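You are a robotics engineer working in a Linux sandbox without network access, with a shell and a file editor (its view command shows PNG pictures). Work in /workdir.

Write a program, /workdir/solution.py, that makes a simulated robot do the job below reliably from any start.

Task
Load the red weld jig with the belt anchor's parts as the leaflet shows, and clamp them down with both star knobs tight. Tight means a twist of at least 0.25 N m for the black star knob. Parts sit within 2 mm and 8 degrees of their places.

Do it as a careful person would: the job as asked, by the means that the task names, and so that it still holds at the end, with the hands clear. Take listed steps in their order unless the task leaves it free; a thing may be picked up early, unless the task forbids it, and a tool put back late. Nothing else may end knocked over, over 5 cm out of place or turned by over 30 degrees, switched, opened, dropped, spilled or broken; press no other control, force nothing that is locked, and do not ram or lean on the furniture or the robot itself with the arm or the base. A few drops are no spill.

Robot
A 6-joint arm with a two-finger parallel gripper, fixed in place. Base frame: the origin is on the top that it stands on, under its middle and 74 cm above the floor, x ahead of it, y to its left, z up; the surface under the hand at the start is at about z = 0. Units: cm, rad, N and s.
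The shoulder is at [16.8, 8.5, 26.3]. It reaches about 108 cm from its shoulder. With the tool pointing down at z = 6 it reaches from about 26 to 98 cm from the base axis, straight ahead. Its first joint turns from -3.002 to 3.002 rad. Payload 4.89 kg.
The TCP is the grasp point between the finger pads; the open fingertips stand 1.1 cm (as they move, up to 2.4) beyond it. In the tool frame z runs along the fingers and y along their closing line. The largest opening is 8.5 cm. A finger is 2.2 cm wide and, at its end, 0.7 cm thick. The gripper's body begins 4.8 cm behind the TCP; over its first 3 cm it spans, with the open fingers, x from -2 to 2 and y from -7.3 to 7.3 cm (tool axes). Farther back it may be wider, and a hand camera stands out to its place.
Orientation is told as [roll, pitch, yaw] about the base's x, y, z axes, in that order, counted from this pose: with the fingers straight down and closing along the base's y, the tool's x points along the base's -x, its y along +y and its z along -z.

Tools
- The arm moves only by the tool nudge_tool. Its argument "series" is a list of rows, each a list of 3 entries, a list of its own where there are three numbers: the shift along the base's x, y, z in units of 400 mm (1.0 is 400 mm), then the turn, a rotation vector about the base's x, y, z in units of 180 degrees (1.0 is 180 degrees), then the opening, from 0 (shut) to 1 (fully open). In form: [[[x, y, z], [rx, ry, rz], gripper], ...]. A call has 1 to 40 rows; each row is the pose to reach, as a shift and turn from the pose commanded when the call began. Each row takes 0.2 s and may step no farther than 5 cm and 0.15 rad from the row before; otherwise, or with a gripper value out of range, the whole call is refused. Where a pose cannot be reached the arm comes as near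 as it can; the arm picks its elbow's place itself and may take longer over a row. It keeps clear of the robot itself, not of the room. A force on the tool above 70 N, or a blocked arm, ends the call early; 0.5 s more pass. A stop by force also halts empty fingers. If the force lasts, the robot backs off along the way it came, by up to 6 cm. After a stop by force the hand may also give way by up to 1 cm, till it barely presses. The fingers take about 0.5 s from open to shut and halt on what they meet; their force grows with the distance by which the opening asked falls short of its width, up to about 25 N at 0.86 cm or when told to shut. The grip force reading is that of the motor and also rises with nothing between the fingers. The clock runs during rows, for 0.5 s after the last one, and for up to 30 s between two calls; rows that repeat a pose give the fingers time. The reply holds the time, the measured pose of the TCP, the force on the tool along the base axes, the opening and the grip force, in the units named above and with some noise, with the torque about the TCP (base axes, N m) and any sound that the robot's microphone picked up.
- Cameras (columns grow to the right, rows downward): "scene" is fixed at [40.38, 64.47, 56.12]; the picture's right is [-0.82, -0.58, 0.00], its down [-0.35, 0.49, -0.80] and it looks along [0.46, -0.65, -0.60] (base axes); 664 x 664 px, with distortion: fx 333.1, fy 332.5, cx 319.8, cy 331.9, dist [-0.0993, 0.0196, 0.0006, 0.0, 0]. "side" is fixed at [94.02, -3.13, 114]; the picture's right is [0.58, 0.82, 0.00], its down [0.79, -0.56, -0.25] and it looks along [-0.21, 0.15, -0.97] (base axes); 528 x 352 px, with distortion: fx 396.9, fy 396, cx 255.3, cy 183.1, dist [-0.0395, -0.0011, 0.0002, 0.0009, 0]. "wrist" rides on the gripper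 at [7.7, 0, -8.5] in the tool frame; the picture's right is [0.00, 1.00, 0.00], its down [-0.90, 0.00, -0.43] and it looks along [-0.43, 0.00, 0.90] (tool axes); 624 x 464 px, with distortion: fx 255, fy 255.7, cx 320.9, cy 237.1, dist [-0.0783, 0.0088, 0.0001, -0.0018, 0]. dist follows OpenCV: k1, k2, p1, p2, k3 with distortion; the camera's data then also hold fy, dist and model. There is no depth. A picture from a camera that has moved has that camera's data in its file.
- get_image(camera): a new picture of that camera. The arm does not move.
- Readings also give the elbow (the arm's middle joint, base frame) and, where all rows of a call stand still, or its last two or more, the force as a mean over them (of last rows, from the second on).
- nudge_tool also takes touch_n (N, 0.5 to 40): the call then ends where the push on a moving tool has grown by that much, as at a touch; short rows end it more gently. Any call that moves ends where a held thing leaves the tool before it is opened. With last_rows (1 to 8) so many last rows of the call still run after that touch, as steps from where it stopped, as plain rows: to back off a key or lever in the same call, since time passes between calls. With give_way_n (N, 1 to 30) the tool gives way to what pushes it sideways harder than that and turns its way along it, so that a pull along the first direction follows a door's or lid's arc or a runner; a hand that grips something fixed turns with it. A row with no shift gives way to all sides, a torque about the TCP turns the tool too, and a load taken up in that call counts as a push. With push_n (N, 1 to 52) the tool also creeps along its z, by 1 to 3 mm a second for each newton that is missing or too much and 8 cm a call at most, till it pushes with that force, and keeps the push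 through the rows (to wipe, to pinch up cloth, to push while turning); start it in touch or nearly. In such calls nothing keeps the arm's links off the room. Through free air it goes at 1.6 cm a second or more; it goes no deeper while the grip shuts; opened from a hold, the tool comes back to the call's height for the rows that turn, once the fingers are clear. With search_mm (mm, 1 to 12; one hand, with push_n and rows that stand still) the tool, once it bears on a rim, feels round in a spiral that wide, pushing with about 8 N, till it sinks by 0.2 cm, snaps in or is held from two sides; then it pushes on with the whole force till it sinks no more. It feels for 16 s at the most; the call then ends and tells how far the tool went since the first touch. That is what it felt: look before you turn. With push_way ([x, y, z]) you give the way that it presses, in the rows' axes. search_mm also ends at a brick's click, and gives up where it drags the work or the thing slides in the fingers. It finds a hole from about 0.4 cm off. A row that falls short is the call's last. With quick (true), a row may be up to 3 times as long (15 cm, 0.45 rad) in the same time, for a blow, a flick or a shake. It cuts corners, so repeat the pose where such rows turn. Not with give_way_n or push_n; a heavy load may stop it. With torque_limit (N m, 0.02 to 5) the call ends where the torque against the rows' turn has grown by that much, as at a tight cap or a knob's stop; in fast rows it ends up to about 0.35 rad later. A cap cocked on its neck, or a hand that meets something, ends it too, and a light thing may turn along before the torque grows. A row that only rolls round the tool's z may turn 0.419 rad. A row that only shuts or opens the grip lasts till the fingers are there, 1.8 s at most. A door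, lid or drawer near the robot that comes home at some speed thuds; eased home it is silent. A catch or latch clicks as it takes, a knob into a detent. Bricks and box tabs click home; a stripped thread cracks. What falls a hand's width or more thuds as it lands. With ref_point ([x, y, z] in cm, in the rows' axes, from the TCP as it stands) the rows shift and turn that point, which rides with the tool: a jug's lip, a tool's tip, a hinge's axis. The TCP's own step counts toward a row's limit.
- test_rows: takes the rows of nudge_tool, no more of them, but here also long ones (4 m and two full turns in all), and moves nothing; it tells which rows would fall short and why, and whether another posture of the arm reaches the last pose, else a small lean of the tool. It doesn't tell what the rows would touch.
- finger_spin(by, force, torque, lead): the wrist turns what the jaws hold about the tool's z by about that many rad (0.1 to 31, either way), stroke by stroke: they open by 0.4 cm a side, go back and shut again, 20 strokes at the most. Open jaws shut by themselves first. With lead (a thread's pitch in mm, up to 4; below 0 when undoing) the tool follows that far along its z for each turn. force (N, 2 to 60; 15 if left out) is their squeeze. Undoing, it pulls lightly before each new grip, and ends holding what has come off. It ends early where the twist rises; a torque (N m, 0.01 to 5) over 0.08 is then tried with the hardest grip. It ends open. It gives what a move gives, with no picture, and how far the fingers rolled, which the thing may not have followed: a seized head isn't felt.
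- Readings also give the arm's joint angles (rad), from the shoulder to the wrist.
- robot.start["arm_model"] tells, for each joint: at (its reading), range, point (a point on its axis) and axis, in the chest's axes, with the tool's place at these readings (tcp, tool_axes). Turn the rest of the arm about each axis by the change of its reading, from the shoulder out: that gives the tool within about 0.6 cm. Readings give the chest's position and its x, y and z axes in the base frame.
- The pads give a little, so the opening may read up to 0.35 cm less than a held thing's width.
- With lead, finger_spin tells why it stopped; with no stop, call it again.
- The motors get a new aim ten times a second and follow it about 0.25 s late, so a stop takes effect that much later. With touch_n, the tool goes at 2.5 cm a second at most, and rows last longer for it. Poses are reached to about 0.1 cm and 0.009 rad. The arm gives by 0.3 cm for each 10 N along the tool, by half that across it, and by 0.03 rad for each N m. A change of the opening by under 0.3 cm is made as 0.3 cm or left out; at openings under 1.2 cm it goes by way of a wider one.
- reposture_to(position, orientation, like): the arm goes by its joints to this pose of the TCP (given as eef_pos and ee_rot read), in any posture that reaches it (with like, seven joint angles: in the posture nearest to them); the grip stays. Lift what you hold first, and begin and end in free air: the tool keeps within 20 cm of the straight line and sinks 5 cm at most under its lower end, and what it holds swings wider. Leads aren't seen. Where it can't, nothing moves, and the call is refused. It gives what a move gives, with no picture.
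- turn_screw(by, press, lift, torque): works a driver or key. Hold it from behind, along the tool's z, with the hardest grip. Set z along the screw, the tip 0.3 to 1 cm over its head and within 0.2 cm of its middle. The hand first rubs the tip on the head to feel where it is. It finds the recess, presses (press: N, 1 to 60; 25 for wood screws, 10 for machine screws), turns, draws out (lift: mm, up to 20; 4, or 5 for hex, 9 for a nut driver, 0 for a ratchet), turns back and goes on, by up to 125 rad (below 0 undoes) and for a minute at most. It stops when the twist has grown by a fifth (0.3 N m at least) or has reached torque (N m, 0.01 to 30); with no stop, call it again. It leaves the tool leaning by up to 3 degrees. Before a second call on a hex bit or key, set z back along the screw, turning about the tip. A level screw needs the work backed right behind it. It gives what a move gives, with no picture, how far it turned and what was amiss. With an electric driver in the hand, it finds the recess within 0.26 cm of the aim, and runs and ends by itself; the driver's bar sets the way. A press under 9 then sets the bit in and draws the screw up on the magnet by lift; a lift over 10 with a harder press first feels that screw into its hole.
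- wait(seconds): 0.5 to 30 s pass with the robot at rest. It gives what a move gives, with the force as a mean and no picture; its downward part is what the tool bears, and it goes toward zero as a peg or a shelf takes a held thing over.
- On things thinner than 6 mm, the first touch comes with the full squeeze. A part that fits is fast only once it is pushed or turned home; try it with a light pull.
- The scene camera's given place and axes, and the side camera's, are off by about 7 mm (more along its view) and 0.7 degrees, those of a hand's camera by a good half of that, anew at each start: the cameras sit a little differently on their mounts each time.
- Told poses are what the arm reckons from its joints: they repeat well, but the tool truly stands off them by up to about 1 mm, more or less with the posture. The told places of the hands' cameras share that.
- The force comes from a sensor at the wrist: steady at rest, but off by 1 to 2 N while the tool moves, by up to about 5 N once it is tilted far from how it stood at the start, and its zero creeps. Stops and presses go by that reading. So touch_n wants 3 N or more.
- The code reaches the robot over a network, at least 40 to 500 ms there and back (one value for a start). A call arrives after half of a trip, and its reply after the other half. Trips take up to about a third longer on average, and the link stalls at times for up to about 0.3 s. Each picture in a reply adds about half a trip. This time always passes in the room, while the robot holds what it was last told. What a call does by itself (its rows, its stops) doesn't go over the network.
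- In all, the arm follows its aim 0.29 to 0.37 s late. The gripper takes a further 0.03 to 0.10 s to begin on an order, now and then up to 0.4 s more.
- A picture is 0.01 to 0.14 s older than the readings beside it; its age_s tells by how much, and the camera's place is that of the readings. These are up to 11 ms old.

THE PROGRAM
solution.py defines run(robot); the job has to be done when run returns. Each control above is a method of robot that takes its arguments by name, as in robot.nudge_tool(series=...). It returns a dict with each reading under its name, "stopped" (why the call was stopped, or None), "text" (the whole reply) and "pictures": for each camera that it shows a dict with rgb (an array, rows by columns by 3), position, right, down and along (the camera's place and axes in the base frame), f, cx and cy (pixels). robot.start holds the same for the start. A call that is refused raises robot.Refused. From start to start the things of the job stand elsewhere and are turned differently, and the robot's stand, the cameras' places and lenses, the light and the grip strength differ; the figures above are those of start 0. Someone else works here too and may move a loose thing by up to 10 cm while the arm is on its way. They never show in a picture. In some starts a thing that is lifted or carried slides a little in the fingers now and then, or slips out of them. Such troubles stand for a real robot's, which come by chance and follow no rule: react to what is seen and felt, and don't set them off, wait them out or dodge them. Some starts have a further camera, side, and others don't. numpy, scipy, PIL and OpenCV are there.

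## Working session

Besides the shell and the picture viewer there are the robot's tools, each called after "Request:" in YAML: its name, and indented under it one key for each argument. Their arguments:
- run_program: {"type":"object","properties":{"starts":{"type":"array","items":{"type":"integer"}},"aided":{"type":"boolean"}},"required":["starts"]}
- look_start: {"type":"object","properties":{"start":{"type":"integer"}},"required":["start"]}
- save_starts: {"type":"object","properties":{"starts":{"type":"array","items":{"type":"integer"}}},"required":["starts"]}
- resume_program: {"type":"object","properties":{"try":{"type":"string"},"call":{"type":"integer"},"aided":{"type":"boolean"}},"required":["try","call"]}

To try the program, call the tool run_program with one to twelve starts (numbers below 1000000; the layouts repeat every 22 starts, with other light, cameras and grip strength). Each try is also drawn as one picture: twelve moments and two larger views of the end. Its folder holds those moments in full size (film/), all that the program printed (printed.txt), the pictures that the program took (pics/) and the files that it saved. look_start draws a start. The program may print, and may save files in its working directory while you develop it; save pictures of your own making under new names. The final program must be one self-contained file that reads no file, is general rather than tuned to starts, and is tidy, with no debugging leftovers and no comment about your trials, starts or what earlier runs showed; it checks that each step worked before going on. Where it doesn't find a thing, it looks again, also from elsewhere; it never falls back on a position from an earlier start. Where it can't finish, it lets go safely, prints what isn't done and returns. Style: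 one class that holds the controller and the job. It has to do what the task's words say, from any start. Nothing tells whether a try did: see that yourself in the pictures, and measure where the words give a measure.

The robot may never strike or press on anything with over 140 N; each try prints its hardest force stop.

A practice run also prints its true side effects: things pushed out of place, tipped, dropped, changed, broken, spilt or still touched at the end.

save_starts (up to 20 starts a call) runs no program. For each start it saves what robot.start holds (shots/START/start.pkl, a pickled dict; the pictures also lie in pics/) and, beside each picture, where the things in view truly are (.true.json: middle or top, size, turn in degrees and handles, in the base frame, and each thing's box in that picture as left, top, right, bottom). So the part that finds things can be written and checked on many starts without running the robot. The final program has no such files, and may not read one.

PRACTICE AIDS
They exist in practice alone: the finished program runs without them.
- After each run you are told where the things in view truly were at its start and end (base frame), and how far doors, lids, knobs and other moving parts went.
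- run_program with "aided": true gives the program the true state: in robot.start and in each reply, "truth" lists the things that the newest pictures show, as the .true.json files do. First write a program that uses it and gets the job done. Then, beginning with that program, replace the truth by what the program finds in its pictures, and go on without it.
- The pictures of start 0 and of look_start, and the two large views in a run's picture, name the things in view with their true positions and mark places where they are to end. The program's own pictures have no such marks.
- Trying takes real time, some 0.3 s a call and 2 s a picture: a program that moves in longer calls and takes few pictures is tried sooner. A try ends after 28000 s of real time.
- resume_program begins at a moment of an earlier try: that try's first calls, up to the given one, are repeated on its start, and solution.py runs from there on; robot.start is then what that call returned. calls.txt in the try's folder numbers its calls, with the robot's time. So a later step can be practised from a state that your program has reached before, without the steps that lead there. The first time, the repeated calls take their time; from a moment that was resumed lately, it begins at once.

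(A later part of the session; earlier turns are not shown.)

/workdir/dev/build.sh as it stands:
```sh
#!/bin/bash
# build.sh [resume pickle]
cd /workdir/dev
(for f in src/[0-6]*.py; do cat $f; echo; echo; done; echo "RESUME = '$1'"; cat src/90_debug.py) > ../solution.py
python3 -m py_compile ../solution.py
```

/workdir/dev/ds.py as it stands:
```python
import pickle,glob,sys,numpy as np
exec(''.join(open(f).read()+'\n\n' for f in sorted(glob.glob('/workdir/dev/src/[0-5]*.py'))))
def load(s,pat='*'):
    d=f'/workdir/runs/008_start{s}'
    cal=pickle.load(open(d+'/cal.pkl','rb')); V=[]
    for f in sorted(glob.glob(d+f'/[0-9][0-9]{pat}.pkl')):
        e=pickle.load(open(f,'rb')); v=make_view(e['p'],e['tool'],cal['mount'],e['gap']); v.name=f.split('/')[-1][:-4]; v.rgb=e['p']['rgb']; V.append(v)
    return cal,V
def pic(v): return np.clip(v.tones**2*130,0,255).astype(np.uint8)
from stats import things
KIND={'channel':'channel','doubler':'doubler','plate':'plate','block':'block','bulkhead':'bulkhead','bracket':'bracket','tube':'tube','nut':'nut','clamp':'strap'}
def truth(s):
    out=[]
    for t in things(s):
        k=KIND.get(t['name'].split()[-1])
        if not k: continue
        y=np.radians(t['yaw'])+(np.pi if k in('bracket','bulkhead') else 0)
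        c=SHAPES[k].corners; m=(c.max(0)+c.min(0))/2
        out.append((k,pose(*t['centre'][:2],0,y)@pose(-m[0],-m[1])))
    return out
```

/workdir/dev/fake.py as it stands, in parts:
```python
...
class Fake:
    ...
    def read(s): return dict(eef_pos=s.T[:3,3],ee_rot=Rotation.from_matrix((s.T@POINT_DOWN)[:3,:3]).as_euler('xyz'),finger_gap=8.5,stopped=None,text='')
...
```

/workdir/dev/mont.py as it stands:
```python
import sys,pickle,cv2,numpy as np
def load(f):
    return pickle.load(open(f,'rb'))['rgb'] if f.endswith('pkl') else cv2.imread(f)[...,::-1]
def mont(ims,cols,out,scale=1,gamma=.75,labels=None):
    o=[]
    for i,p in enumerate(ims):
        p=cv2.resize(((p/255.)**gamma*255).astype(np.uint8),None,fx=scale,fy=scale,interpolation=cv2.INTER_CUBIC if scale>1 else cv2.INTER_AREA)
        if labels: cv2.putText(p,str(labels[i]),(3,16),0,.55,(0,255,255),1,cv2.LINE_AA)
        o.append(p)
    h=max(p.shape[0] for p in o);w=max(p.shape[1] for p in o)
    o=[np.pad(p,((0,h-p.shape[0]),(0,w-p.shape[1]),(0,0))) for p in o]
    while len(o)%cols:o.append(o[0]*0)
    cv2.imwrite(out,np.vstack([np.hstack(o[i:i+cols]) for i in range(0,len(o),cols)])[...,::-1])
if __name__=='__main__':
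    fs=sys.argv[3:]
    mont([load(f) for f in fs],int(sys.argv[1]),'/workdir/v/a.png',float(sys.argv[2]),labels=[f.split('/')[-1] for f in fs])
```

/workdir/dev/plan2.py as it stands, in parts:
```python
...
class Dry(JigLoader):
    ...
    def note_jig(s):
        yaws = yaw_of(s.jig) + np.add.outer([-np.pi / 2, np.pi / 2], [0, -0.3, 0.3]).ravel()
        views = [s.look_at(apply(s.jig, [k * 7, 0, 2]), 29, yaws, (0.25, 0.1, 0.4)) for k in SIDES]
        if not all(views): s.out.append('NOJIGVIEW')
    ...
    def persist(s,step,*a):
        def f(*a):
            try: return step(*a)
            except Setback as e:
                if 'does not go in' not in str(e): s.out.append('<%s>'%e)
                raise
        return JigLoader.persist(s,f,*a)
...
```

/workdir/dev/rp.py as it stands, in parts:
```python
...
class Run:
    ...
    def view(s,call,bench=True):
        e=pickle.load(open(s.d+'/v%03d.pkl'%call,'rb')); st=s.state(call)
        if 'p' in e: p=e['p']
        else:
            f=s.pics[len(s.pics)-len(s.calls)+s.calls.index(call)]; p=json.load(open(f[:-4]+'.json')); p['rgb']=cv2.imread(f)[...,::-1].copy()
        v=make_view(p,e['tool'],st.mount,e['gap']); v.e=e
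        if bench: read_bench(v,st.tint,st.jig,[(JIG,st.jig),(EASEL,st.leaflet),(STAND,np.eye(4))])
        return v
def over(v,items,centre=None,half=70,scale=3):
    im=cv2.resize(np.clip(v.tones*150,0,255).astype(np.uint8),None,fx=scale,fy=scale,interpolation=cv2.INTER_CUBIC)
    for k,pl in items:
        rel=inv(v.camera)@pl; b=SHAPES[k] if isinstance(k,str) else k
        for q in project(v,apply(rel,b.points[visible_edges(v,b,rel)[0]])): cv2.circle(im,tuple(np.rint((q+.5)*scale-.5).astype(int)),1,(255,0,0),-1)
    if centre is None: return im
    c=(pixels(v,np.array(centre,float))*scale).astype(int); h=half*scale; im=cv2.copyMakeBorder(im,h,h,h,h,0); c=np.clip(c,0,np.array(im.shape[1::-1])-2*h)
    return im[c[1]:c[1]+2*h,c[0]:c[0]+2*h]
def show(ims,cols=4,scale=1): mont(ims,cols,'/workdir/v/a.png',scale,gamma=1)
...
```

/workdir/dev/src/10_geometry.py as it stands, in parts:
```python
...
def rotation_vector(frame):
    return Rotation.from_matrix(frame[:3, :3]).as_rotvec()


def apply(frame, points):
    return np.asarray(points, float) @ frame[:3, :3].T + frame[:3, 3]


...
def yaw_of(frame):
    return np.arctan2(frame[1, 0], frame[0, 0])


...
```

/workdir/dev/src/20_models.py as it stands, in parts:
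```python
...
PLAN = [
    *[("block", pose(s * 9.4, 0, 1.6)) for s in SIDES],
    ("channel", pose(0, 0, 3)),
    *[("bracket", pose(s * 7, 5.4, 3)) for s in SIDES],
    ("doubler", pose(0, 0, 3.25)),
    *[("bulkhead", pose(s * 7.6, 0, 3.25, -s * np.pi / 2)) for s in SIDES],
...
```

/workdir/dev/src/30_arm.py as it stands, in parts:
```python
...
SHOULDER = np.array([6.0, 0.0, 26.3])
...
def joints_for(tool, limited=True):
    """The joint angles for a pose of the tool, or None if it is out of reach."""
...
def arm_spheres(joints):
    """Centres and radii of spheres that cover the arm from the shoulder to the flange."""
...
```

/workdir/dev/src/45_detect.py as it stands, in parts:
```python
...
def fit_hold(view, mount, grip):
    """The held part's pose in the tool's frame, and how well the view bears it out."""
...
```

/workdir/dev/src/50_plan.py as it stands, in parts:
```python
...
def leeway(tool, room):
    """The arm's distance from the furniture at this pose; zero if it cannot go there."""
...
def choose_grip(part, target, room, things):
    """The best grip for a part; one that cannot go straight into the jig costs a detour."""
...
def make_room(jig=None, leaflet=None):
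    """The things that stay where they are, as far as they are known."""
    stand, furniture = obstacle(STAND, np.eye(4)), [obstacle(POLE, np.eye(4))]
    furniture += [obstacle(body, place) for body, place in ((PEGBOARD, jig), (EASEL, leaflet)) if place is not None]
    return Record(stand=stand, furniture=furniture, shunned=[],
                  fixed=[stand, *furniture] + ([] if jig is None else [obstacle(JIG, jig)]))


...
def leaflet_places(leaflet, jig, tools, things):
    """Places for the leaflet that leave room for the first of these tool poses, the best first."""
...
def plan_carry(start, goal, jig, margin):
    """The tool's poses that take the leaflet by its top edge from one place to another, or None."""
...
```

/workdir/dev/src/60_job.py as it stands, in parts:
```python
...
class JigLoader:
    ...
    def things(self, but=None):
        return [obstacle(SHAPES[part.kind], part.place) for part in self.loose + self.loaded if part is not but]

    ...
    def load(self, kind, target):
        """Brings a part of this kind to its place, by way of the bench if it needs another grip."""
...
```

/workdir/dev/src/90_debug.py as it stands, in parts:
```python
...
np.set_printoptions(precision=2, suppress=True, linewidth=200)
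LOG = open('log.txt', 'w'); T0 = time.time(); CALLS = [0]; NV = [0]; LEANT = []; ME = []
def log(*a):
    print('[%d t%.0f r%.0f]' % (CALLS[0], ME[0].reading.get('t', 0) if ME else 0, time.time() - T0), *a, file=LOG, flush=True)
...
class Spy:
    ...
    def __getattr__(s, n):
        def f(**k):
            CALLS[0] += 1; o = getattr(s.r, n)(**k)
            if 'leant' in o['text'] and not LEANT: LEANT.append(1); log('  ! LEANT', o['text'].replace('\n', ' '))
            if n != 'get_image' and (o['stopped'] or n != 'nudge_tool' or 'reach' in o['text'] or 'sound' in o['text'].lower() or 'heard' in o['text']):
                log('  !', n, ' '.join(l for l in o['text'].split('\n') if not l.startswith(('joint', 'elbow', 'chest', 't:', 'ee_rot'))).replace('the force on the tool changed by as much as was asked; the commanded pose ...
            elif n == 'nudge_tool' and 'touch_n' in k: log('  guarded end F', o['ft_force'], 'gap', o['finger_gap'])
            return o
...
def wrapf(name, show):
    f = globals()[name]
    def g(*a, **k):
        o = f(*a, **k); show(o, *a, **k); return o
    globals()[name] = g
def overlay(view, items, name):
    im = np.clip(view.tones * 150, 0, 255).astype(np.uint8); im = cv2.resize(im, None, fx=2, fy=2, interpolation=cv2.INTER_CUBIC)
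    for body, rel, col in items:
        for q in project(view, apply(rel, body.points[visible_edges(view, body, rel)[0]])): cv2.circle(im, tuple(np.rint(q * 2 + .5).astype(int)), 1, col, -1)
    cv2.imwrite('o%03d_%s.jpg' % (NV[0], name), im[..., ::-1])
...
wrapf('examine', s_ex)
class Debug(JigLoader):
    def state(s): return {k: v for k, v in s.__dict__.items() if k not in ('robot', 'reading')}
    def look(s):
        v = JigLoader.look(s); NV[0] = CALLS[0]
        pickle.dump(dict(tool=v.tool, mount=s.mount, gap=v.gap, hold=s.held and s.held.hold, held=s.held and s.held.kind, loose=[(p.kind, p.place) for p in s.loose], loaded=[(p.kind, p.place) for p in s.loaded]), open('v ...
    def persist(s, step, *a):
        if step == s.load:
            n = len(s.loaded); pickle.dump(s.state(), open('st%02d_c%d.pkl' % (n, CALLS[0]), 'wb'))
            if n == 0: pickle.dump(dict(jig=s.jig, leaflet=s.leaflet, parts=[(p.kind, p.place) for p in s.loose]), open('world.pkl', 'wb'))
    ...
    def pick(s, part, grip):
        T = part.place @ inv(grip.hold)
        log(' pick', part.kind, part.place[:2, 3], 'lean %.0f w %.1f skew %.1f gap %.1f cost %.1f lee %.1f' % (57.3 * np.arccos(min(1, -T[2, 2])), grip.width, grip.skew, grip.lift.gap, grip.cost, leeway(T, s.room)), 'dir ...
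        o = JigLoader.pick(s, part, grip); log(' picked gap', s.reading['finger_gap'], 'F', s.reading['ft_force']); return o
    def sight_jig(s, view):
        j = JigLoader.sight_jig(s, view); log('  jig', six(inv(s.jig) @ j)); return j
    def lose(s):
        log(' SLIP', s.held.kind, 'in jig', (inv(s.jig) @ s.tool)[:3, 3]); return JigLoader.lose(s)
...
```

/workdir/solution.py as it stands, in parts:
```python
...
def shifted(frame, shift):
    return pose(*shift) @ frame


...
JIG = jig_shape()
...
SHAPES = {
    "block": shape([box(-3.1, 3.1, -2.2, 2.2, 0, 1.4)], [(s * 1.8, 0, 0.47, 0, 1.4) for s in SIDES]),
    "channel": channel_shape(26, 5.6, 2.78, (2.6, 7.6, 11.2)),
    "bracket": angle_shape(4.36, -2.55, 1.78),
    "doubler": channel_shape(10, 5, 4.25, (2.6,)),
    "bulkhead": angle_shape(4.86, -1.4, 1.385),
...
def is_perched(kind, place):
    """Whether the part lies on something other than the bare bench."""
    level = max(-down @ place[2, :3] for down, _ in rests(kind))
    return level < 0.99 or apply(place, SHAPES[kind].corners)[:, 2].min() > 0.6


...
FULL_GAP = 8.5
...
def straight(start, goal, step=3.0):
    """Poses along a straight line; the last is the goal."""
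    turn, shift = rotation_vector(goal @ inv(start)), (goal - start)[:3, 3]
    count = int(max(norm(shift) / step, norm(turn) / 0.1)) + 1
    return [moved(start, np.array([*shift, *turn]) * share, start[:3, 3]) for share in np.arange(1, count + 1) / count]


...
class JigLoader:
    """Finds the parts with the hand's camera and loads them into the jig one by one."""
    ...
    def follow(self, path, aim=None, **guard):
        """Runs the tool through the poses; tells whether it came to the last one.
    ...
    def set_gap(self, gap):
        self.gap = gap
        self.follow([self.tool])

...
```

```bash
cd /workdir/dev; cat > t24.py <<'EOF'
from plan2 import *
w=pickle.load(open('w32.pkl','rb'))
d=Dry(w); d.loaded=w['loaded']
t=time.time()
try:
  for kind,target in PLAN[1:]:
    d.room.shunned.clear(); d.note_jig(); d.persist(d.load,kind,target)
  d.persist(d.withdraw)
finally: print(d.out,time.time()-t)
EOF
export OMP_NUM_THREADS=1 OPENBLAS_NUM_THREADS=1; python3 t24.py &
cat > t25.py <<'EOF'
from rp import *
np.set_printoptions(precision=2,suppress=True,linewidth=200)
import time
for name in sorted(os.listdir('../runs')):
    if name[:3] not in ('017','020','027'): continue
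    r=Run(name); out=[]
    for c in r.calls:
        e=pickle.load(open(r.d+'/v%03d.pkl'%c,'rb'))
        if not e['held']: continue
        v=r.view(c,False); m=e['mount']; k=e['held']
        g=Record(kind=k,hold=e['hold'],width=v.gap+0.1)
        h,s=fit_hold(v,m,g); d=(h-e['hold'])[:3,3]; a=57.3*norm(rotation_vector(h@inv(e['hold'])))
        out.append('%d:%s %.2f'%(c,k[:3],s)+(' (%.2f %.2f %.2f a%.1f)'%(*d,a) if norm(d)>0.2 or a>1.5 else ''))
    print(name,' '.join(out),flush=True)
EOF
python3 t25.py; wait
```

```text
017_start14 32:blo 0.73 46:blo 0.84 60:cha 0.70 76:bra 0.78 91:bra 0.85 105:dou 0.73 119:bul 0.63 133:bul 0.78 147:tub 0.77 161:tub 0.73 175:nut 0.81 189:nut 0.83 203:nut 0.83 217:nut 0.76 235:nut 0.83 249:pla 0.73 263:str 0.78 289:str 0.90 303:kno 0.69 320:kno 0.63
017_start15 32:blo 0.81 (-0.22 -0.03 -0.02 a0.1) 46:blo 0.75 60:cha 0.62 74:bra 0.65 88:bra 0.77 (-0.21 -0.07 -0.15 a0.9) 102:dou 0.71 116:bul 0.75 130:bul 0.75 (-0.39 0.02 0.22 a1.2) 132:bul 0.75 150:tub 0.70 164:tub 0.77 178:nut 0.77 193:nut 0.77 235:nut 0.77 277:nut 0.75 291:pla 0.63 305:str 0.90 317:str 0.92 332:str 0.88 352:kno 0.61
017_start16 32:blo 0.89 46:blo 0.67 60:cha 0.73 74:bra 0.78 104:bra 0.71 118:dou 0.72 130:dou 0.74 (-0.34 -0.01 0.45 a0.5) 132:dou 0.73 159:bul 0.66 205:bul 0.84 219:tub 0.81 233:tub 0.77 247:nut 0.79 261:nut 0.82 275:nut 0.83 289:nut 0.80 307:nut 0.82 (0.37 -0.02 0.03 a7.0) 321:pla 0.68 (0.20 -0.02 0.01 a0.1) 335:str 0.92 349:str 0.94 365:kno 0.66 398:kno 0.66
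017_start17 32:blo 0.78 62:blo 0.83 77:cha 0.70 91:bra 0.80 134:bra 0.79 148:dou 0.70 162:bul 0.76 188:bul 0.63 (0.72 0.05 -0.37 a24.0) 206:bul 0.73 239:bul 0.80 253:tub 0.81 267:tub 0.86 281:nut 0.82 295:nut 0.73 309:nut 0.78 323:nut 0.75 337:pla 0.68 351:str 0.88 365:str 0.84 379:kno 0.58 396:kno 0.54
020_start18 32:blo 0.79 34:blo 0.87 49:blo 0.77 63:cha 0.73 77:bra 0.72 111:bra 0.73 125:dou 0.71 139:bul 0.78 155:bul 0.83 171:tub 0.83 185:tub 0.85 199:nut 0.88 213:nut 0.79 227:nut 0.82 241:nut 0.86 264:pla 0.72 278:str 0.89 292:str 0.81 307:kno 0.72
020_start19 32:blo 0.68 34:blo 0.74 59:blo 0.60 89:blo 0.81
[] 16.822454690933228
020_start20 32:blo 0.85 34:blo 0.91 48:blo 0.80 62:cha 0.67 76:bra 0.79 91:bra 0.82 105:dou 0.67 135:bul 0.79
020_start21 32:blo 0.76
027_start32 44:blo 0.83
027_start40 32:blo 0.83 47:blo 0.74 74:cha 0.69 88:bra 0.74 104:bra 0.71 118:dou 0.71 132:bul 0.59 134:bul 0.51 158:bul 0.56 181:bul 0.60 183:bul 0.79 (0.15 0.01 -0.13 a5.6) 199:tub 0.79 213:tub 0.78 227:nut 0.78 229:nut 0.86 245:nut 0.71 (0.09 0.18 0.00 a0.0) 271:nut 0.77 (-0.17 0.15 -0.01 a0.0) 285:nut 0.81 299:pla 0.70 301:pla 0.56 315:str 0.89 329:str 0.78 350:kno 0.61 392:kno 0.66
027_start41 32:blo 0.62 34:blo 0.77 61:blo 0.73 101:blo 0.78
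027_start42 94:blo 0.18 108:blo 0.92 148:blo 0.24 (0.82 0.01 -0.26 a12.4) 163:blo 0.92 203:blo 0.21 217:blo 0.91 241:blo 0.87 281:blo 0.24 (0.81 0.02 -0.26 a12.1) 295:blo 0.93 349:blo 0.09 (0.10 -0.19 0.00 a0.0) 363:blo 0.90 387:blo 0.87 427:blo 0.26 (-0.21 -0.06 0.90 a24.7) 441:blo 0.87 465:blo 0.83 505:blo 0.09 519:blo 0.87 543:blo 0.86 583:blo 0.11 597:blo 0.88 621:blo 0.89 661:blo 0.11 675:blo 0.90 699:blo 0.88 739:blo 0.27 (-0.26 -0.06 0.85 a24.1) 753:blo 0.89 777:blo 0.89 817:blo 0.28 (-0.24 -0.03 0.90 a24.4) 831:blo 0.90 855:blo 0.85 895:blo 0.27 (-0.21 -0.03 0.85 a24.7) 909:blo 0.89 933:blo 0.88Traceback (most recent call last):
  File "/workdir/dev/t24.py", line 7, in <module>
    d.room.shunned.clear(); d.note_jig(); d.persist(d.load,kind,target)
                                          ~~~~~~~~~^^^^^^^^^^^^^^^^^^^^
  File "/workdir/dev/plan2.py", line 44, in persist
    return JigLoader.persist(s,f,*a)
           ~~~~~~~~~~~~~~~~~^^^^^^^^
  File "<string>", line 1819, in persist
  File "/workdir/dev/plan2.py", line 40, in f
    try: return step(*a)
                ~~~~^^^^
  File "<string>", line 1803, in load
  File "<string>", line 1617, in plan_pick
  File "<string>", line 1575, in clear_leaflet
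plan2.Trouble: the leaflet stands in the way and cannot be moved
```

```bash
cd /workdir/dev; cat > t26.py <<'EOF'
from plan2 import *
w=pickle.load(open('w32.pkl','rb'))
d=Dry(w); d.loaded=w['loaded']
print('jig',d.jig[:2,3],57.3*yaw_of(d.jig),'shoulder in jig',apply(inv(d.jig),SHOULDER))
part=[p for p in d.loose if p.kind=='block'][0]; print(part.place[:2,3],57.3*yaw_of(inv(d.jig)@part.place))
bare=make_room(d.jig); g=choose_grip(part,None,bare,[]); T=part.place@inv(g.hold)
print(g.cost,g.width,g.skew,T[:3,2],leeway(T,bare),leeway(T,d.room))
c,r=arm_spheres(joints_for(T)); print(apply(inv(d.jig),c)[::3])
P=leaflet_places(d.leaflet,d.jig,[T],d.things()); print(len(P))
for p in P[:10]: print((inv(d.jig)@p)[:2,3],yaw_of(inv(d.jig)@p),plan_carry(d.leaflet,p,d.jig,0.6) is not None, plan_carry(d.leaflet,p,d.jig,0.1) is not None)
print(plan_carry(d.leaflet,d.leaflet,d.jig,0.1) is not None)
EOF
python3 t26.py
```

```text
jig [60.3 17.3] 44.97888296436079 shoulder in jig [-50.6  26.1  26.3]
[80.  66.3] 47.43172020955491
3.34 6.2 0.0 [ 0.4  0.  -0.9] 5.674414564231909 -5.248760436305795
[[-48.8  39.8  26.3]
 [-37.4  38.3  26.3]
 [-25.9  36.8  26.4]
 [-14.4  35.3  26.4]
 [ -6.2  38.   26.5]
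 [ -8.5  20.6  26.5]
 [ -1.5  19.7  25.5]
 [  9.   18.3  24. ]
 [ 19.5  17.   22.5]
 [ 30.   15.6  21. ]
 [ 30.7  21.   21. ]
 [ 29.4  29.2  20.2]
 [ 41.   27.7  24.4]
 [ 41.8  27.   22.2]
 [ 44.   24.9  15.3]]
0
True
```

```bash
cd /workdir/runs/027_start32; cut -c1-330 log.txt | head -60; sed -n 24,32p calls.txt | cut -c1-250;  sed -n 50,60p calls.txt | cut -c1-250; ls . film pics
```

```text
[23 t46 r87]   find 19 -> [('strap', [48.5, -20.1], 0.83), ('strap', [61.9, 35.9], 0.82), ('block', [77.8, 64.8], 0.86), ('tube', [50.9, 27.9], 0.71), ('block', [50.8, -11.8], 0.64), ('bracket', [83.8, 47.2], 0.74), ('nut', [76.1, 33.2], 0.69), ('bracket', [23.8, -8.5], 0.64), ('nut', [62.0, 56.1], 0.67), ('nut', [53.4, -3.3], 0
[23 t46 r87] LOAD 0 block
[23 t46 r89]  pick block [ 50.78 -11.84] lean 0 w 4.4 skew 0.0 gap 6.2 cost 1.2 lee 7.1 direct
[25 t63 r101]   seen block ('0.90', array([0.03, 0.02]), np.float64(-0.1))
[27 t65 r105]   guarded end F [0.5, 0.3, 0.5] gap 6.19
[31 t76 r112]  SETBACK Setback('the fingers did not close on the block')
[35 t83 r125]   find 6 -> [('strap', [48.5, -20.0], 0.84), ('block', [41.0, -12.8], 0.83), ('nut', [53.4, -3.3], 0.75), ('nut', [41.2, -1.8], 0.75), ('bulkhead', [59.7, -4.5], 0.71), ('tube', [40.0, 2.4], 0.57)]
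[35 t83 r126]  pick block [ 40.97 -12.76] lean 0 w 4.4 skew 0.0 gap 6.2 cost 1.2 lee 7.8 direct
[37 t88 r132]   seen block ('0.89', array([ 0.03, -0.02]), np.float64(-0.2))
[39 t91 r136]   guarded end F [0.2, 0.8, 0.7] gap 6.23
[42 t101 r146]  picked gap 4.39 F [0.0, -0.1, -3.7]
[44 t107 r161]   hold block sup 0.88 d [-0.    0.02  0.15] [-0.  -1.2 -0. ] gap 4.39
[44 t107 r161]   jig [ 0.05 -0.   -0.01] [ 0.  0. -0.]
[46 t109 r174]   ! nudge_tool eef_pos: [52.43, 9.32, 6.89] ft_force: [3.1, 2.3, -2.9] ft_torque: [0.05, 0.07, -0.01] finger_gap: 4.39 finger_force: 40.2 stopped in row 25: TOUCH
[47 t115 r182]   guarded end F [0.9, 3.5, 0.4] gap 4.39
[47 t119 r182]   lower True calls 2 left -0.08 aside [ 0.11 -0.09]
[47 t119 r182]   let go at [-9.22 -0.1   1.53] [ -0.6   0.2 179.9] F [0.9, 3.5, 0.4] gap 5.6
[50 t123 r191]   jig [ 0.04 -0.02 -0.02] [ 0.  0. -0.]
[50 t123 r191]   seat block [ 0.01 -0.03 -0.03] yaw 0.1 sup 0.90
[50 t123 r191] LOAD 1 block
[50 t123 r192]  pick block [77.84 64.77] lean 31 w 4.4 skew -0.6 gap 8.5 cost 9.0 lee 2.5 park
[52 t129 r199]   seen block ('0.85', array([ 0.05, -0.  ]), np.float64(-0.3))
[54 t131 r207]   guarded end F [0.9, -1.2, 0.2] gap 8.53
[58 t143 r219]  SETBACK Setback('the fingers did not close on the block')
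[62 t152 r233]   find ['block'] -> [('block', [80.0, 66.3], 0.87)]
[62 t152 r234]  SETBACK Setback('no grip on the block has worked')
[64 t158 r242]   leaflet in jig [-1.75 19.95  0.  ] [0.  0.  5.6] vs expected [ 0.11 -0.38  0.  ] [ 0.  0. -0.]
[64 t158 r257]  TROUBLE Trouble('the leaflet cannot be moved')
[66 t176 r272]   leaflet in jig [-1.75 19.94  0.  ] [0.  0.  5.6] vs expected [ 0.   -0.01  0.  ] [0. 0. 0.]
[68 t180 r276] END
24 62.9 s nudge_tool
25 63.3 s get_image
26 65.3 s nudge_tool
27 69.1 s nudge_tool
28 70.6 s nudge_tool
29 72.0 s nudge_tool
30 73.5 s nudge_tool
31 75.7 s nudge_tool
32 78.6 s nudge_tool
50 123.3 s get_image
51 128.7 s nudge_tool
52 129.0 s get_image
53 131.1 s nudge_tool
54 134.8 s nudge_tool
55 137.0 s nudge_tool
56 138.3 s nudge_tool
57 140.9 s nudge_tool
58 143.1 s nudge_tool
59 145.2 s nudge_tool
60 145.6 s get_image
.:
calls.txt
film
film.png
log.txt
o025_seen.jpg
o037_seen.jpg
o044_hold.jpg
o050_seat.jpg
o052_seen.jpg
pics
printed.txt
solution.py
st00_c23.pkl
st00_c31.pkl
st01_c50.pkl
st01_c58.pkl
st01_c62.pkl
v003.pkl
v005.pkl
v007.pkl
v009.pkl
v011.pkl
v013.pkl
v015.pkl
v017.pkl
v019.pkl
v021.pkl
v023.pkl
v025.pkl
v033.pkl
v035.pkl
v037.pkl
v044.pkl
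v050.pkl
v052.pkl
v060.pkl
v062.pkl
v064.pkl
v066.pkl
v068.pkl
world.pkl

film:
00_0s.png
01_11s.png
02_28s.png
03_42s.png
04_69s.png
05_83s.png
06_88s.png
07_101s.png
08_115s.png
09_131s.png
10_152s.png
11_181s.png

pics:
000_scene.json
000_scene.png
000_side.json
000_side.png
000_wrist.json
000_wrist.png
004_wrist.json
004_wrist.png
007_wrist.json
007_wrist.png
009_wrist.json
009_wrist.png
012_wrist.json
012_wrist.png
014_wrist.json
014_wrist.png
017_wrist.json
017_wrist.png
019_wrist.json
019_wrist.png
022_wrist.json
022_wrist.png
024_wrist.json
024_wrist.png
027_wrist.json
027_wrist.png
029_wrist.json
029_wrist.png
032_wrist.json
032_wrist.png
042_wrist.json
042_wrist.png
045_wrist.json
045_wrist.png
048_wrist.json
048_wrist.png
058_wrist.json
058_wrist.png
066_wrist.json
066_wrist.png
068_wrist.json
068_wrist.png
078_wrist.json
078_wrist.png
081_wrist.json
081_wrist.png
083_wrist.json
083_wrist.png
086_wrist.json
086_wrist.png
088_wrist.json
088_wrist.png
```

```bash
cd /workdir/dev; python3 - <<'EOF'
p='src/90_debug.py'; s=open(p).read()
s=s.replace("""            if 'leant' in o['text']""","""            if o.get('truth'): TRUTH[:] = o['truth']
            if 'leant' in o['text']""")
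s=s.replace("LEANT = []; ME = []","LEANT = []; ME = []; TRUTH = []; DROPS = {}")
s=s.replace("class Debug(JigLoader):","""def s_spot(o, views, kind, jig):
    log('  spot', kind, None if o is None else apply(inv(jig), o))
    for i, v in enumerate(views): cv2.imwrite('o%03d_chg%d.jpg' % (NV[0], i), np.clip(v.tones * 130 + np.maximum(v.change, 0)[..., None] * [120, 0, 0], 0, 255).astype(np.uint8)[..., ::-1])
wrapf('changed_spot', s_spot)
def s_fallen(o, views, closer, kind, spot, covers):
    J = inv(ME[0].jig); c = SHAPES[kind].corners; mid = apply(J @ o[0], (c.max(0) + c.min(0)) / 2)
    log('  fallen', kind, 'merit %.2f' % o[1], 'mid', mid, 'down', -o[0][2, :3], 'perched', is_perched(kind, o[0]), 'truth', [(t['name'], apply(J, t.get('centre', t.get('top')))) for t in TRUTH if norm((apply(J, t.get('centre', t.get('top', [0, 0, 0]))) - mid)[:2]) < 4])
    for i, v in enumerate(views + closer): overlay(v, [(SHAPES[kind], inv(v.camera) @ o[0], (255, 0, 0))], 'fall%d' % i)
    pickle.dump((views, closer, kind, spot, [(None if b is JIG else [k for k in SHAPES if SHAPES[k] is b][0], at) for b, at in covers], o), open('fall%03d.pkl' % NV[0], 'wb'))
wrapf('fit_fallen', s_fallen)
class Debug(JigLoader):""")
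s=s.replace("""    def look(s):
        v = JigLoader.look(s)""","""    def look(s):
        if s.held and len(s.loaded) in DROPS:
            s.follow(straight(s.tool, shifted(s.tool, s.jig[:3, :3] @ DROPS.pop(len(s.loaded))), 0.5))
            held, s.held = s.held, None; s.set_gap(min(held.width + 1, FULL_GAP)); s.follow([s.tool] * 3); s.set_gap(0.0); s.held = held; s.lose()
        v = JigLoader.look(s)""")
s=s.replace("o = JigLoader.pick(s, part, grip); log(","o = JigLoader.pick(s, part, grip); log(")
s=s.replace("""    def sight_jig(s, view):""","""    def set_gap(s, gap):
        if s.gap == 0 and not s.held: log('  reopen from gap', s.reading['finger_gap'])
        return JigLoader.set_gap(s, gap)
    def sight_jig(s, view):""")
s=s.replace("if k not in ('robot', 'reading')}","if k not in ('robot', 'reading') and (k != 'jig_views' or s.lost)}")
open(p,'w').write(s)
EOF
./build.sh; cat >> ../solution.py <<'EOF'
DROPS.update({0: (0, 0, 0), 1: (-3, 1, 0), 3: (0, 0, 0), 5: (0.3, 0.5, 0), 6: (0, 0, 0), 8: (0, 0.5, 0), 10: (0, 0, 0), 12: (0.5, -1, 0), 14: (0.5, 0.5, 0), 15: (0, 0, 0), 17: (0, 0, 0)})
EOF
df -h /workdir | tail -1; du -sh /workdir/runs
```

```text
/dev/vda        252G  2.8G   79G   4% /
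1.1G	/workdir/runs
```

Request:
run_program:
  starts: [36]
  aided: true

```text
start 36: the program ran to its end; ended at 2329 s after 1100 calls; force stops 0; side effects: none; picture: runs/028_start36/film.png
truly, at the start (base frame, cm): long channel middle [64.5, 2.4, 1.4], turned -178.0 degrees; deep doubler middle [88.5, -25.7, 2.1], turned 163.0 degrees; shallow closing plate middle [25.9, -1.6, 0.8], turned -172.0 degrees; copper backing block middle [81.9, -13.5, 0.7], turned 134.0 degrees; black bulkhead middle [92.2, -15.7, 2.0], turned 86.0 degrees; gold angle bracket middle [102.5, -33.3, 2.0], turned 118.0 degrees; crush tube middle [101.5, -0.7, 2.0], turned -52.0 degrees; square weld nut middle [78.5, -21.2, 0.5], turned -142.0 degrees; square weld nut middle [73.6, -27.0, 0.5], turned 154.0 degrees; yellow strap clamp middle [97.1, -6.3, 0.7], turned -66.0 degrees; copper backing block middle [35.3, -13.1, 0.7], turned -143.0 degrees; black bulkhead middle [38.0, -24.0, 2.0], turned 23.0 degrees; gold angle bracket middle [36.7, -33.5, 2.0], turned 102.0 degrees; crush tube middle [58.5, -3.3, 2.0], turned 5.0 degrees; square weld nut middle [26.7, -10.5, 0.5], turned -58.0 degrees; square weld nut middle [26.2, -16.0, 0.5], turned -61.0 degrees
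truly, at the end (base frame, cm): long channel middle [64.5, 2.4, 1.4], turned -178.0 degrees; deep doubler middle [88.5, -25.7, 2.1], turned 163.0 degrees; shallow closing plate middle [25.9, -1.6, 0.8], turned -172.0 degrees; copper backing block middle [69.4, -14.5, 2.3], turned 0.0 degrees; black bulkhead middle [92.2, -15.7, 2.0], turned 86.0 degrees; gold angle bracket middle [102.5, -33.3, 2.0], turned 118.0 degrees; crush tube middle [101.5, -0.7, 2.0], turned -52.0 degrees; square weld nut middle [78.5, -21.2, 0.5], turned -142.0 degrees; square weld nut middle [73.6, -27.0, 0.5], turned 154.0 degrees; yellow strap clamp middle [97.1, -6.3, 0.7], turned -66.0 degrees; copper backing block middle [81.9, -8.6, 0.7], turned -143.0 degrees; black bulkhead middle [38.0, -24.0, 2.0], turned 23.0 degrees; gold angle bracket middle [36.7, -33.5, 2.0], turned 102.0 degrees; crush tube middle [58.5, -3.3, 2.0], turned 5.0 degrees; square weld nut middle [26.7, -10.5, 0.5], turned -58.0 degrees; square weld nut middle [26.2, -16.0, 0.5], turned -61.0 degrees
Stopped, as the block does not go in. Not loaded: block, block, channel, bracket, bracket, doubler, bulkhead, bulkhead, tube, tube, nut, nut, nut, nut, plate, strap, strap, knob, knob
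```

```bash
cd /workdir/runs/028_start36; cut -c1-260 log.txt | head -50; grep -c . log.txt; ls | grep -v '^v' | head -60
```

```text
[23 t40 r62]   find 19 -> [('strap', [42.0, 4.7], 0.81), ('block', [81.8, -13.6], 0.82), ('strap', [97.0, -6.5], 0.86), ('block', [35.2, -13.2], 0.72), ('bracket', [37.0, -33.5], 0.72), ('tube', [101.4, -0.8], 0.73), ('nut', [78.4, -21.3], 0.65), ('bulkhead', 
[27 t54 r76] LOAD 0 block
[27 t54 r77]  pick block [ 81.83 -13.63] lean 0 w 4.4 skew 0.0 gap 6.2 cost 1.2 lee 18.2 direct
[29 t63 r86]   seen block ('0.84', array([0.01, 0.1 ]), np.float64(-0.3))
[31 t65 r91]   guarded end F [-0.1, 0.1, 0.3] gap 6.2
[34 t74 r99]  picked gap 4.4 F [0.0, 0.1, -3.1]
[36 t80 r109]   reopen from gap 4.4
[39 t84 r114]  SLIP block in jig [-11.49   0.02  13.43]
[39 t84 r114]   let go at [-9.49  0.02 11.03] [   0.3    0.  -179.9] F [-0.2, -0.1, -0.2] gap 0.0
[39 t84 r114]   reopen from gap 0.0
[41 t87 r116]  SETBACK Setback('the block slipped from the fingers')
[45 t94 r127]   spot block [-8.8 -0.6  3.3]
[51 t104 r144]   fallen block merit 0.26 mid [-8.06  0.23  6.21] down [-0.15 -0.1  -0.98] perched True truth [('copper backing block', array([-9.23, -0.  ,  4.6 ]))]
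[55 t114 r156]   find ['block'] -> []
[59 t120 r165]   find ['block'] -> []
[63 t126 r174]   find ['block'] -> []
[67 t133 r183]   find ['block'] -> []
[71 t140 r193]   find ['block'] -> []
[75 t147 r202]   find ['block'] -> []
[79 t154 r212]   find ['block'] -> []
[83 t162 r222]   find ['block'] -> []
[87 t172 r233]   find ['block'] -> []
[91 t180 r243]   find ['block'] -> []
[96 t193 r257]   find ['block'] -> []
[100 t202 r269]   find ['block'] -> []
[104 t209 r280]   find ['block'] -> []
[108 t215 r290]   find ['block'] -> []
[112 t223 r300]   find ['block'] -> []
[112 t223 r301]  pick block [ 35.22 -13.15] lean 0 w 4.4 skew 0.0 gap 6.2 cost 1.2 lee 16.8 direct
[114 t232 r311]   seen block ('0.87', array([0.1 , 0.06]), np.float64(0.3))
[116 t234 r316]   guarded end F [-0.4, 0.3, 0.0] gap 6.25
[119 t243 r324]  picked gap 4.4 F [0.1, 0.2, -3.5]
[121 t246 r333]   hold block sup 0.74 d [-0.07 -0.03 -0.01] [ 0. -0. -0.] gap 4.4
[121 t246 r333]   jig [-0.07 -0.05 -0.  ] [ 0.  0. -0.]
[123 t248 r343]   ! nudge_tool eef_pos: [71.4, -14.54, 5.29] ft_force: [0.2, 0.3, -1.4] ft_torque: [-0.06, -0.12, 0.02] finger_gap: 4.4 finger_force: 28.8 stopped in row 28: TOUCH
[124 t254 r347]   ! nudge_tool eef_pos: [71.4, -14.54, 5.29] ft_force: [0.2, 0.5, -1.5] ft_torque: [-0.1, -0.15, 0.0] finger_gap: 4.4 finger_force: 28.6 stopped in row 8: TOUCH
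[125 t256 r350]   ! nudge_tool eef_pos: [71.39, -14.47, 5.29] ft_force: [0.4, -0.5, -1.7] ft_torque: [-0.05, -0.07, 0.03] finger_gap: 4.4 finger_force: 29.1 stopped in row 8: TOUCH
[126 t259 r354]   ! nudge_tool eef_pos: [71.39, -14.55, 5.28] ft_force: [-0.3, 3.3, -1.4] ft_torque: [-0.09, -0.1, 0.0] finger_gap: 4.4 finger_force: 29.0 stopped in row 8: TOUCH
[127 t261 r358]   ! nudge_tool eef_pos: [71.39, -14.47, 5.29] ft_force: [1.7, -2.9, -2.2] ft_torque: [0.01, -0.02, 0.05] finger_gap: 4.4 finger_force: 28.7 stopped in row 8: TOUCH
[128 t263 r361]   ! nudge_tool eef_pos: [71.4, -14.6, 5.45] ft_force: [3.0, 3.0, -2.5] ft_torque: [0.04, -0.14, 0.01] finger_gap: 4.4 finger_force: 28.9 stopped in row 5: TOUCH
[129 t265 r365]   ! nudge_tool eef_pos: [71.45, -14.56, 5.26] ft_force: [0.2, 0.4, -1.8] ft_torque: [-0.04, -0.08, 0.02] finger_gap: 4.4 finger_force: 28.8 stopped in row 8: TOUCH
[130 t267 r368]   ! nudge_tool eef_pos: [71.39, -14.56, 5.53] ft_force: [4.0, 1.0, -3.4] ft_torque: [-0.01, -0.09, 0.0] finger_gap: 4.4 finger_force: 28.5 stopped in row 5: TOUCH
[131 t268 r372]   ! nudge_tool eef_pos: [71.48, -14.54, 5.25] ft_force: [-0.1, 0.2, -1.4] ft_torque: [-0.07, -0.04, 0.01] finger_gap: 4.4 finger_force: 28.7 stopped in row 9: TOUCH
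[132 t271 r377]   ! nudge_tool eef_pos: [71.42, -14.58, 5.24] ft_force: [3.8, 0.6, -2.8] ft_torque: [-0.05, -0.15, 0.01] finger_gap: 4.4 finger_force: 29.0 stopped in row 9: TOUCH
[132 t273 r377]   lower False calls 10 left 1.25 aside [-0.05  0.05]
[135 t277 r387]   hold block sup 0.87 d [ 0.02  0.01 -0.11] [ 0.  -0.   0.2] gap 4.4
[135 t277 r387]   jig [-0.06 -0.04 -0.02] [ 0.  0. -0.]
[137 t279 r400]   ! nudge_tool eef_pos: [71.45, -14.53, 5.28] ft_force: [0.2, 0.1, -1.8] ft_torque: [-0.01, -0.09, 0.01] finger_gap: 4.4 finger_force: 28.1 stopped in row 28: TOUCH
[138 t285 r404]   ! nudge_tool eef_pos: [71.48, -14.52, 5.28] ft_force: [0.3, 0.2, -1.7] ft_torque: [0.0, -0.07, -0.01] finger_gap: 4.4 finger_force: 28.1 stopped in row 8: TOUCH
[139 t287 r408]   ! nudge_tool eef_pos: [71.47, -14.48, 5.27] ft_force: [0.1, -0.7, -1.7] ft_torque: [-0.01, -0.11, 0.01] finger_gap: 4.4 finger_force: 28.8 stopped in row 8: TOUCH
902
calls.txt
fall051.pkl
film
film.png
log.txt
o029_seen.jpg
o045_chg0.jpg
o045_chg1.jpg
o051_fall0.jpg
o051_fall1.jpg
o051_fall2.jpg
o051_fall3.jpg
o051_fall4.jpg
o1026_seen.jpg
o1033_hold.jpg
o1047_hold.jpg
o1071_hold.jpg
o114_seen.jpg
o121_hold.jpg
o135_hold.jpg
o159_hold.jpg
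o192_seen.jpg
o199_hold.jpg
o213_hold.jpg
o237_hold.jpg
o270_seen.jpg
o277_hold.jpg
o291_hold.jpg
o315_hold.jpg
o348_seen.jpg
o355_hold.jpg
o369_hold.jpg
o393_hold.jpg
o426_seen.jpg
o433_hold.jpg
o447_hold.jpg
o471_hold.jpg
o504_seen.jpg
o511_hold.jpg
o525_hold.jpg
o558_seen.jpg
o565_hold.jpg
o579_hold.jpg
o603_hold.jpg
o636_seen.jpg
o643_hold.jpg
o657_hold.jpg
o681_hold.jpg
o714_seen.jpg
o721_hold.jpg
o735_hold.jpg
o759_hold.jpg
o792_seen.jpg
o799_hold.jpg
o813_hold.jpg
o837_hold.jpg
o870_seen.jpg
o877_hold.jpg
o891_hold.jpg
o915_hold.jpg
```

View /workdir/runs/028_start36/film.png

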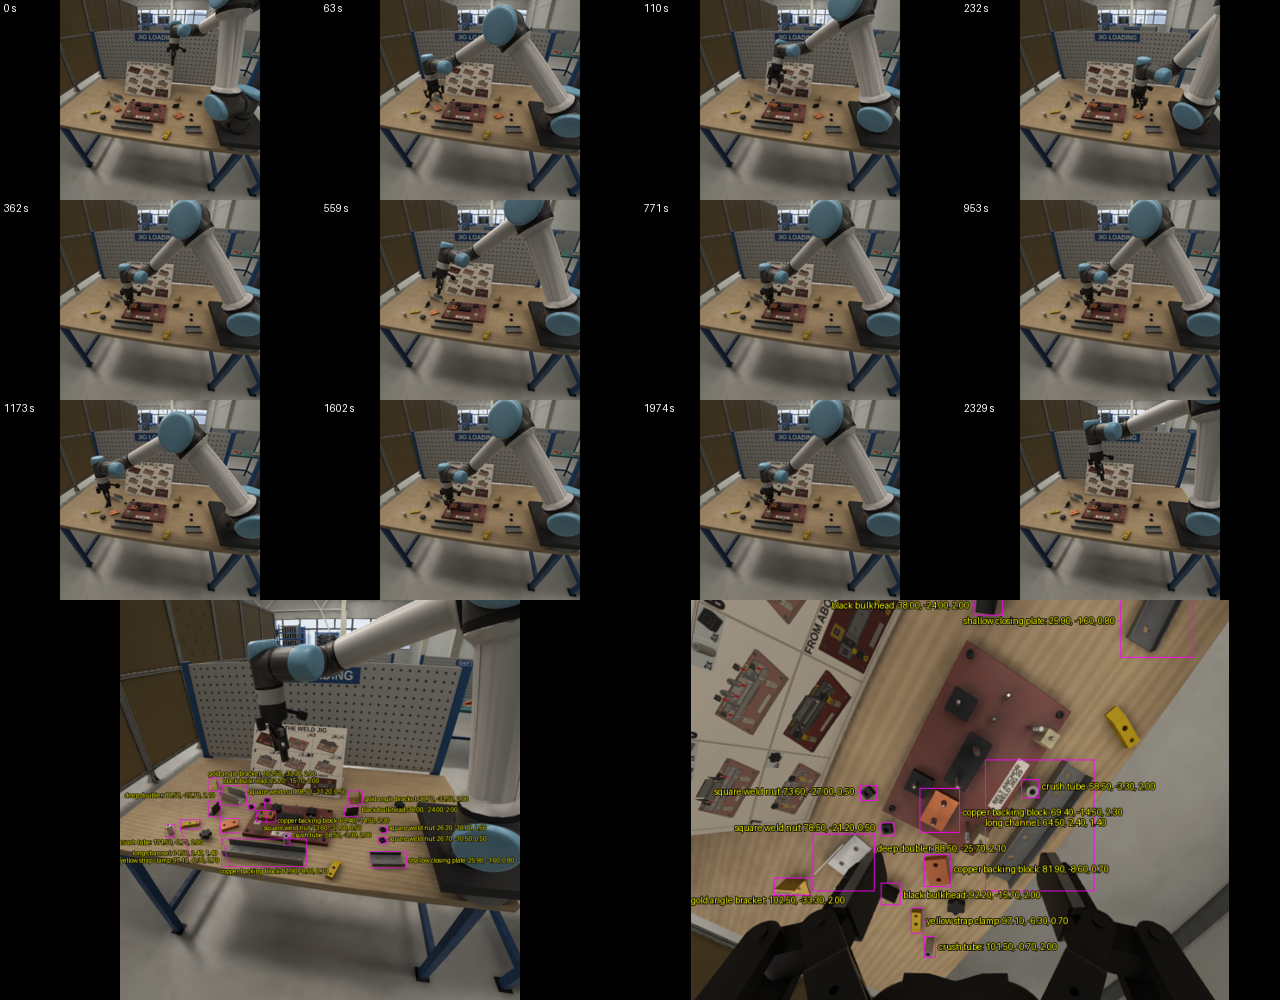

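```bash
cd /workdir/dev; cat mont.py; cat > t27.py <<'EOF'
from rp import *
import sys
d,c=sys.argv[1],int(sys.argv[2])
views,closer,kind,spot,covers,o=pickle.load(open(f'../runs/{d}/fall{c:03d}.pkl','rb'))
ims=[]
for v in views:
    t=v.tones; v.tones=t*0.85+np.maximum(v.change,0)[...,None]*[.6,0,0]; ims.append(over(v,[],spot,half=60,scale=3)); v.tones=t
for v in views+closer: ims.append(over(v,[(kind,o[0])],spot,half=60,scale=3))
show(ims,4)
EOF
python3 t27.py 028_start36 51
```

```text
import sys,pickle,cv2,numpy as np
def load(f):
    return pickle.load(open(f,'rb'))['rgb'] if f.endswith('pkl') else cv2.imread(f)[...,::-1]
def mont(ims,cols,out,scale=1,gamma=.75,labels=None):
    o=[]
    for i,p in enumerate(ims):
        p=cv2.resize(((p/255.)**gamma*255).astype(np.uint8),None,fx=scale,fy=scale,interpolation=cv2.INTER_CUBIC if scale>1 else cv2.INTER_AREA)
        if labels: cv2.putText(p,str(labels[i]),(3,16),0,.55,(0,255,255),1,cv2.LINE_AA)
        o.append(p)
    h=max(p.shape[0] for p in o);w=max(p.shape[1] for p in o)
    o=[np.pad(p,((0,h-p.shape[0]),(0,w-p.shape[1]),(0,0))) for p in o]
    while len(o)%cols:o.append(o[0]*0)
    cv2.imwrite(out,np.vstack([np.hstack(o[i:i+cols]) for i in range(0,len(o),cols)])[...,::-1])
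if __name__=='__main__':
    fs=sys.argv[3:]
    mont([load(f) for f in fs],int(sys.argv[1]),'/workdir/v/a.png',float(sys.argv[2]),labels=[f.split('/')[-1] for f in fs])
```

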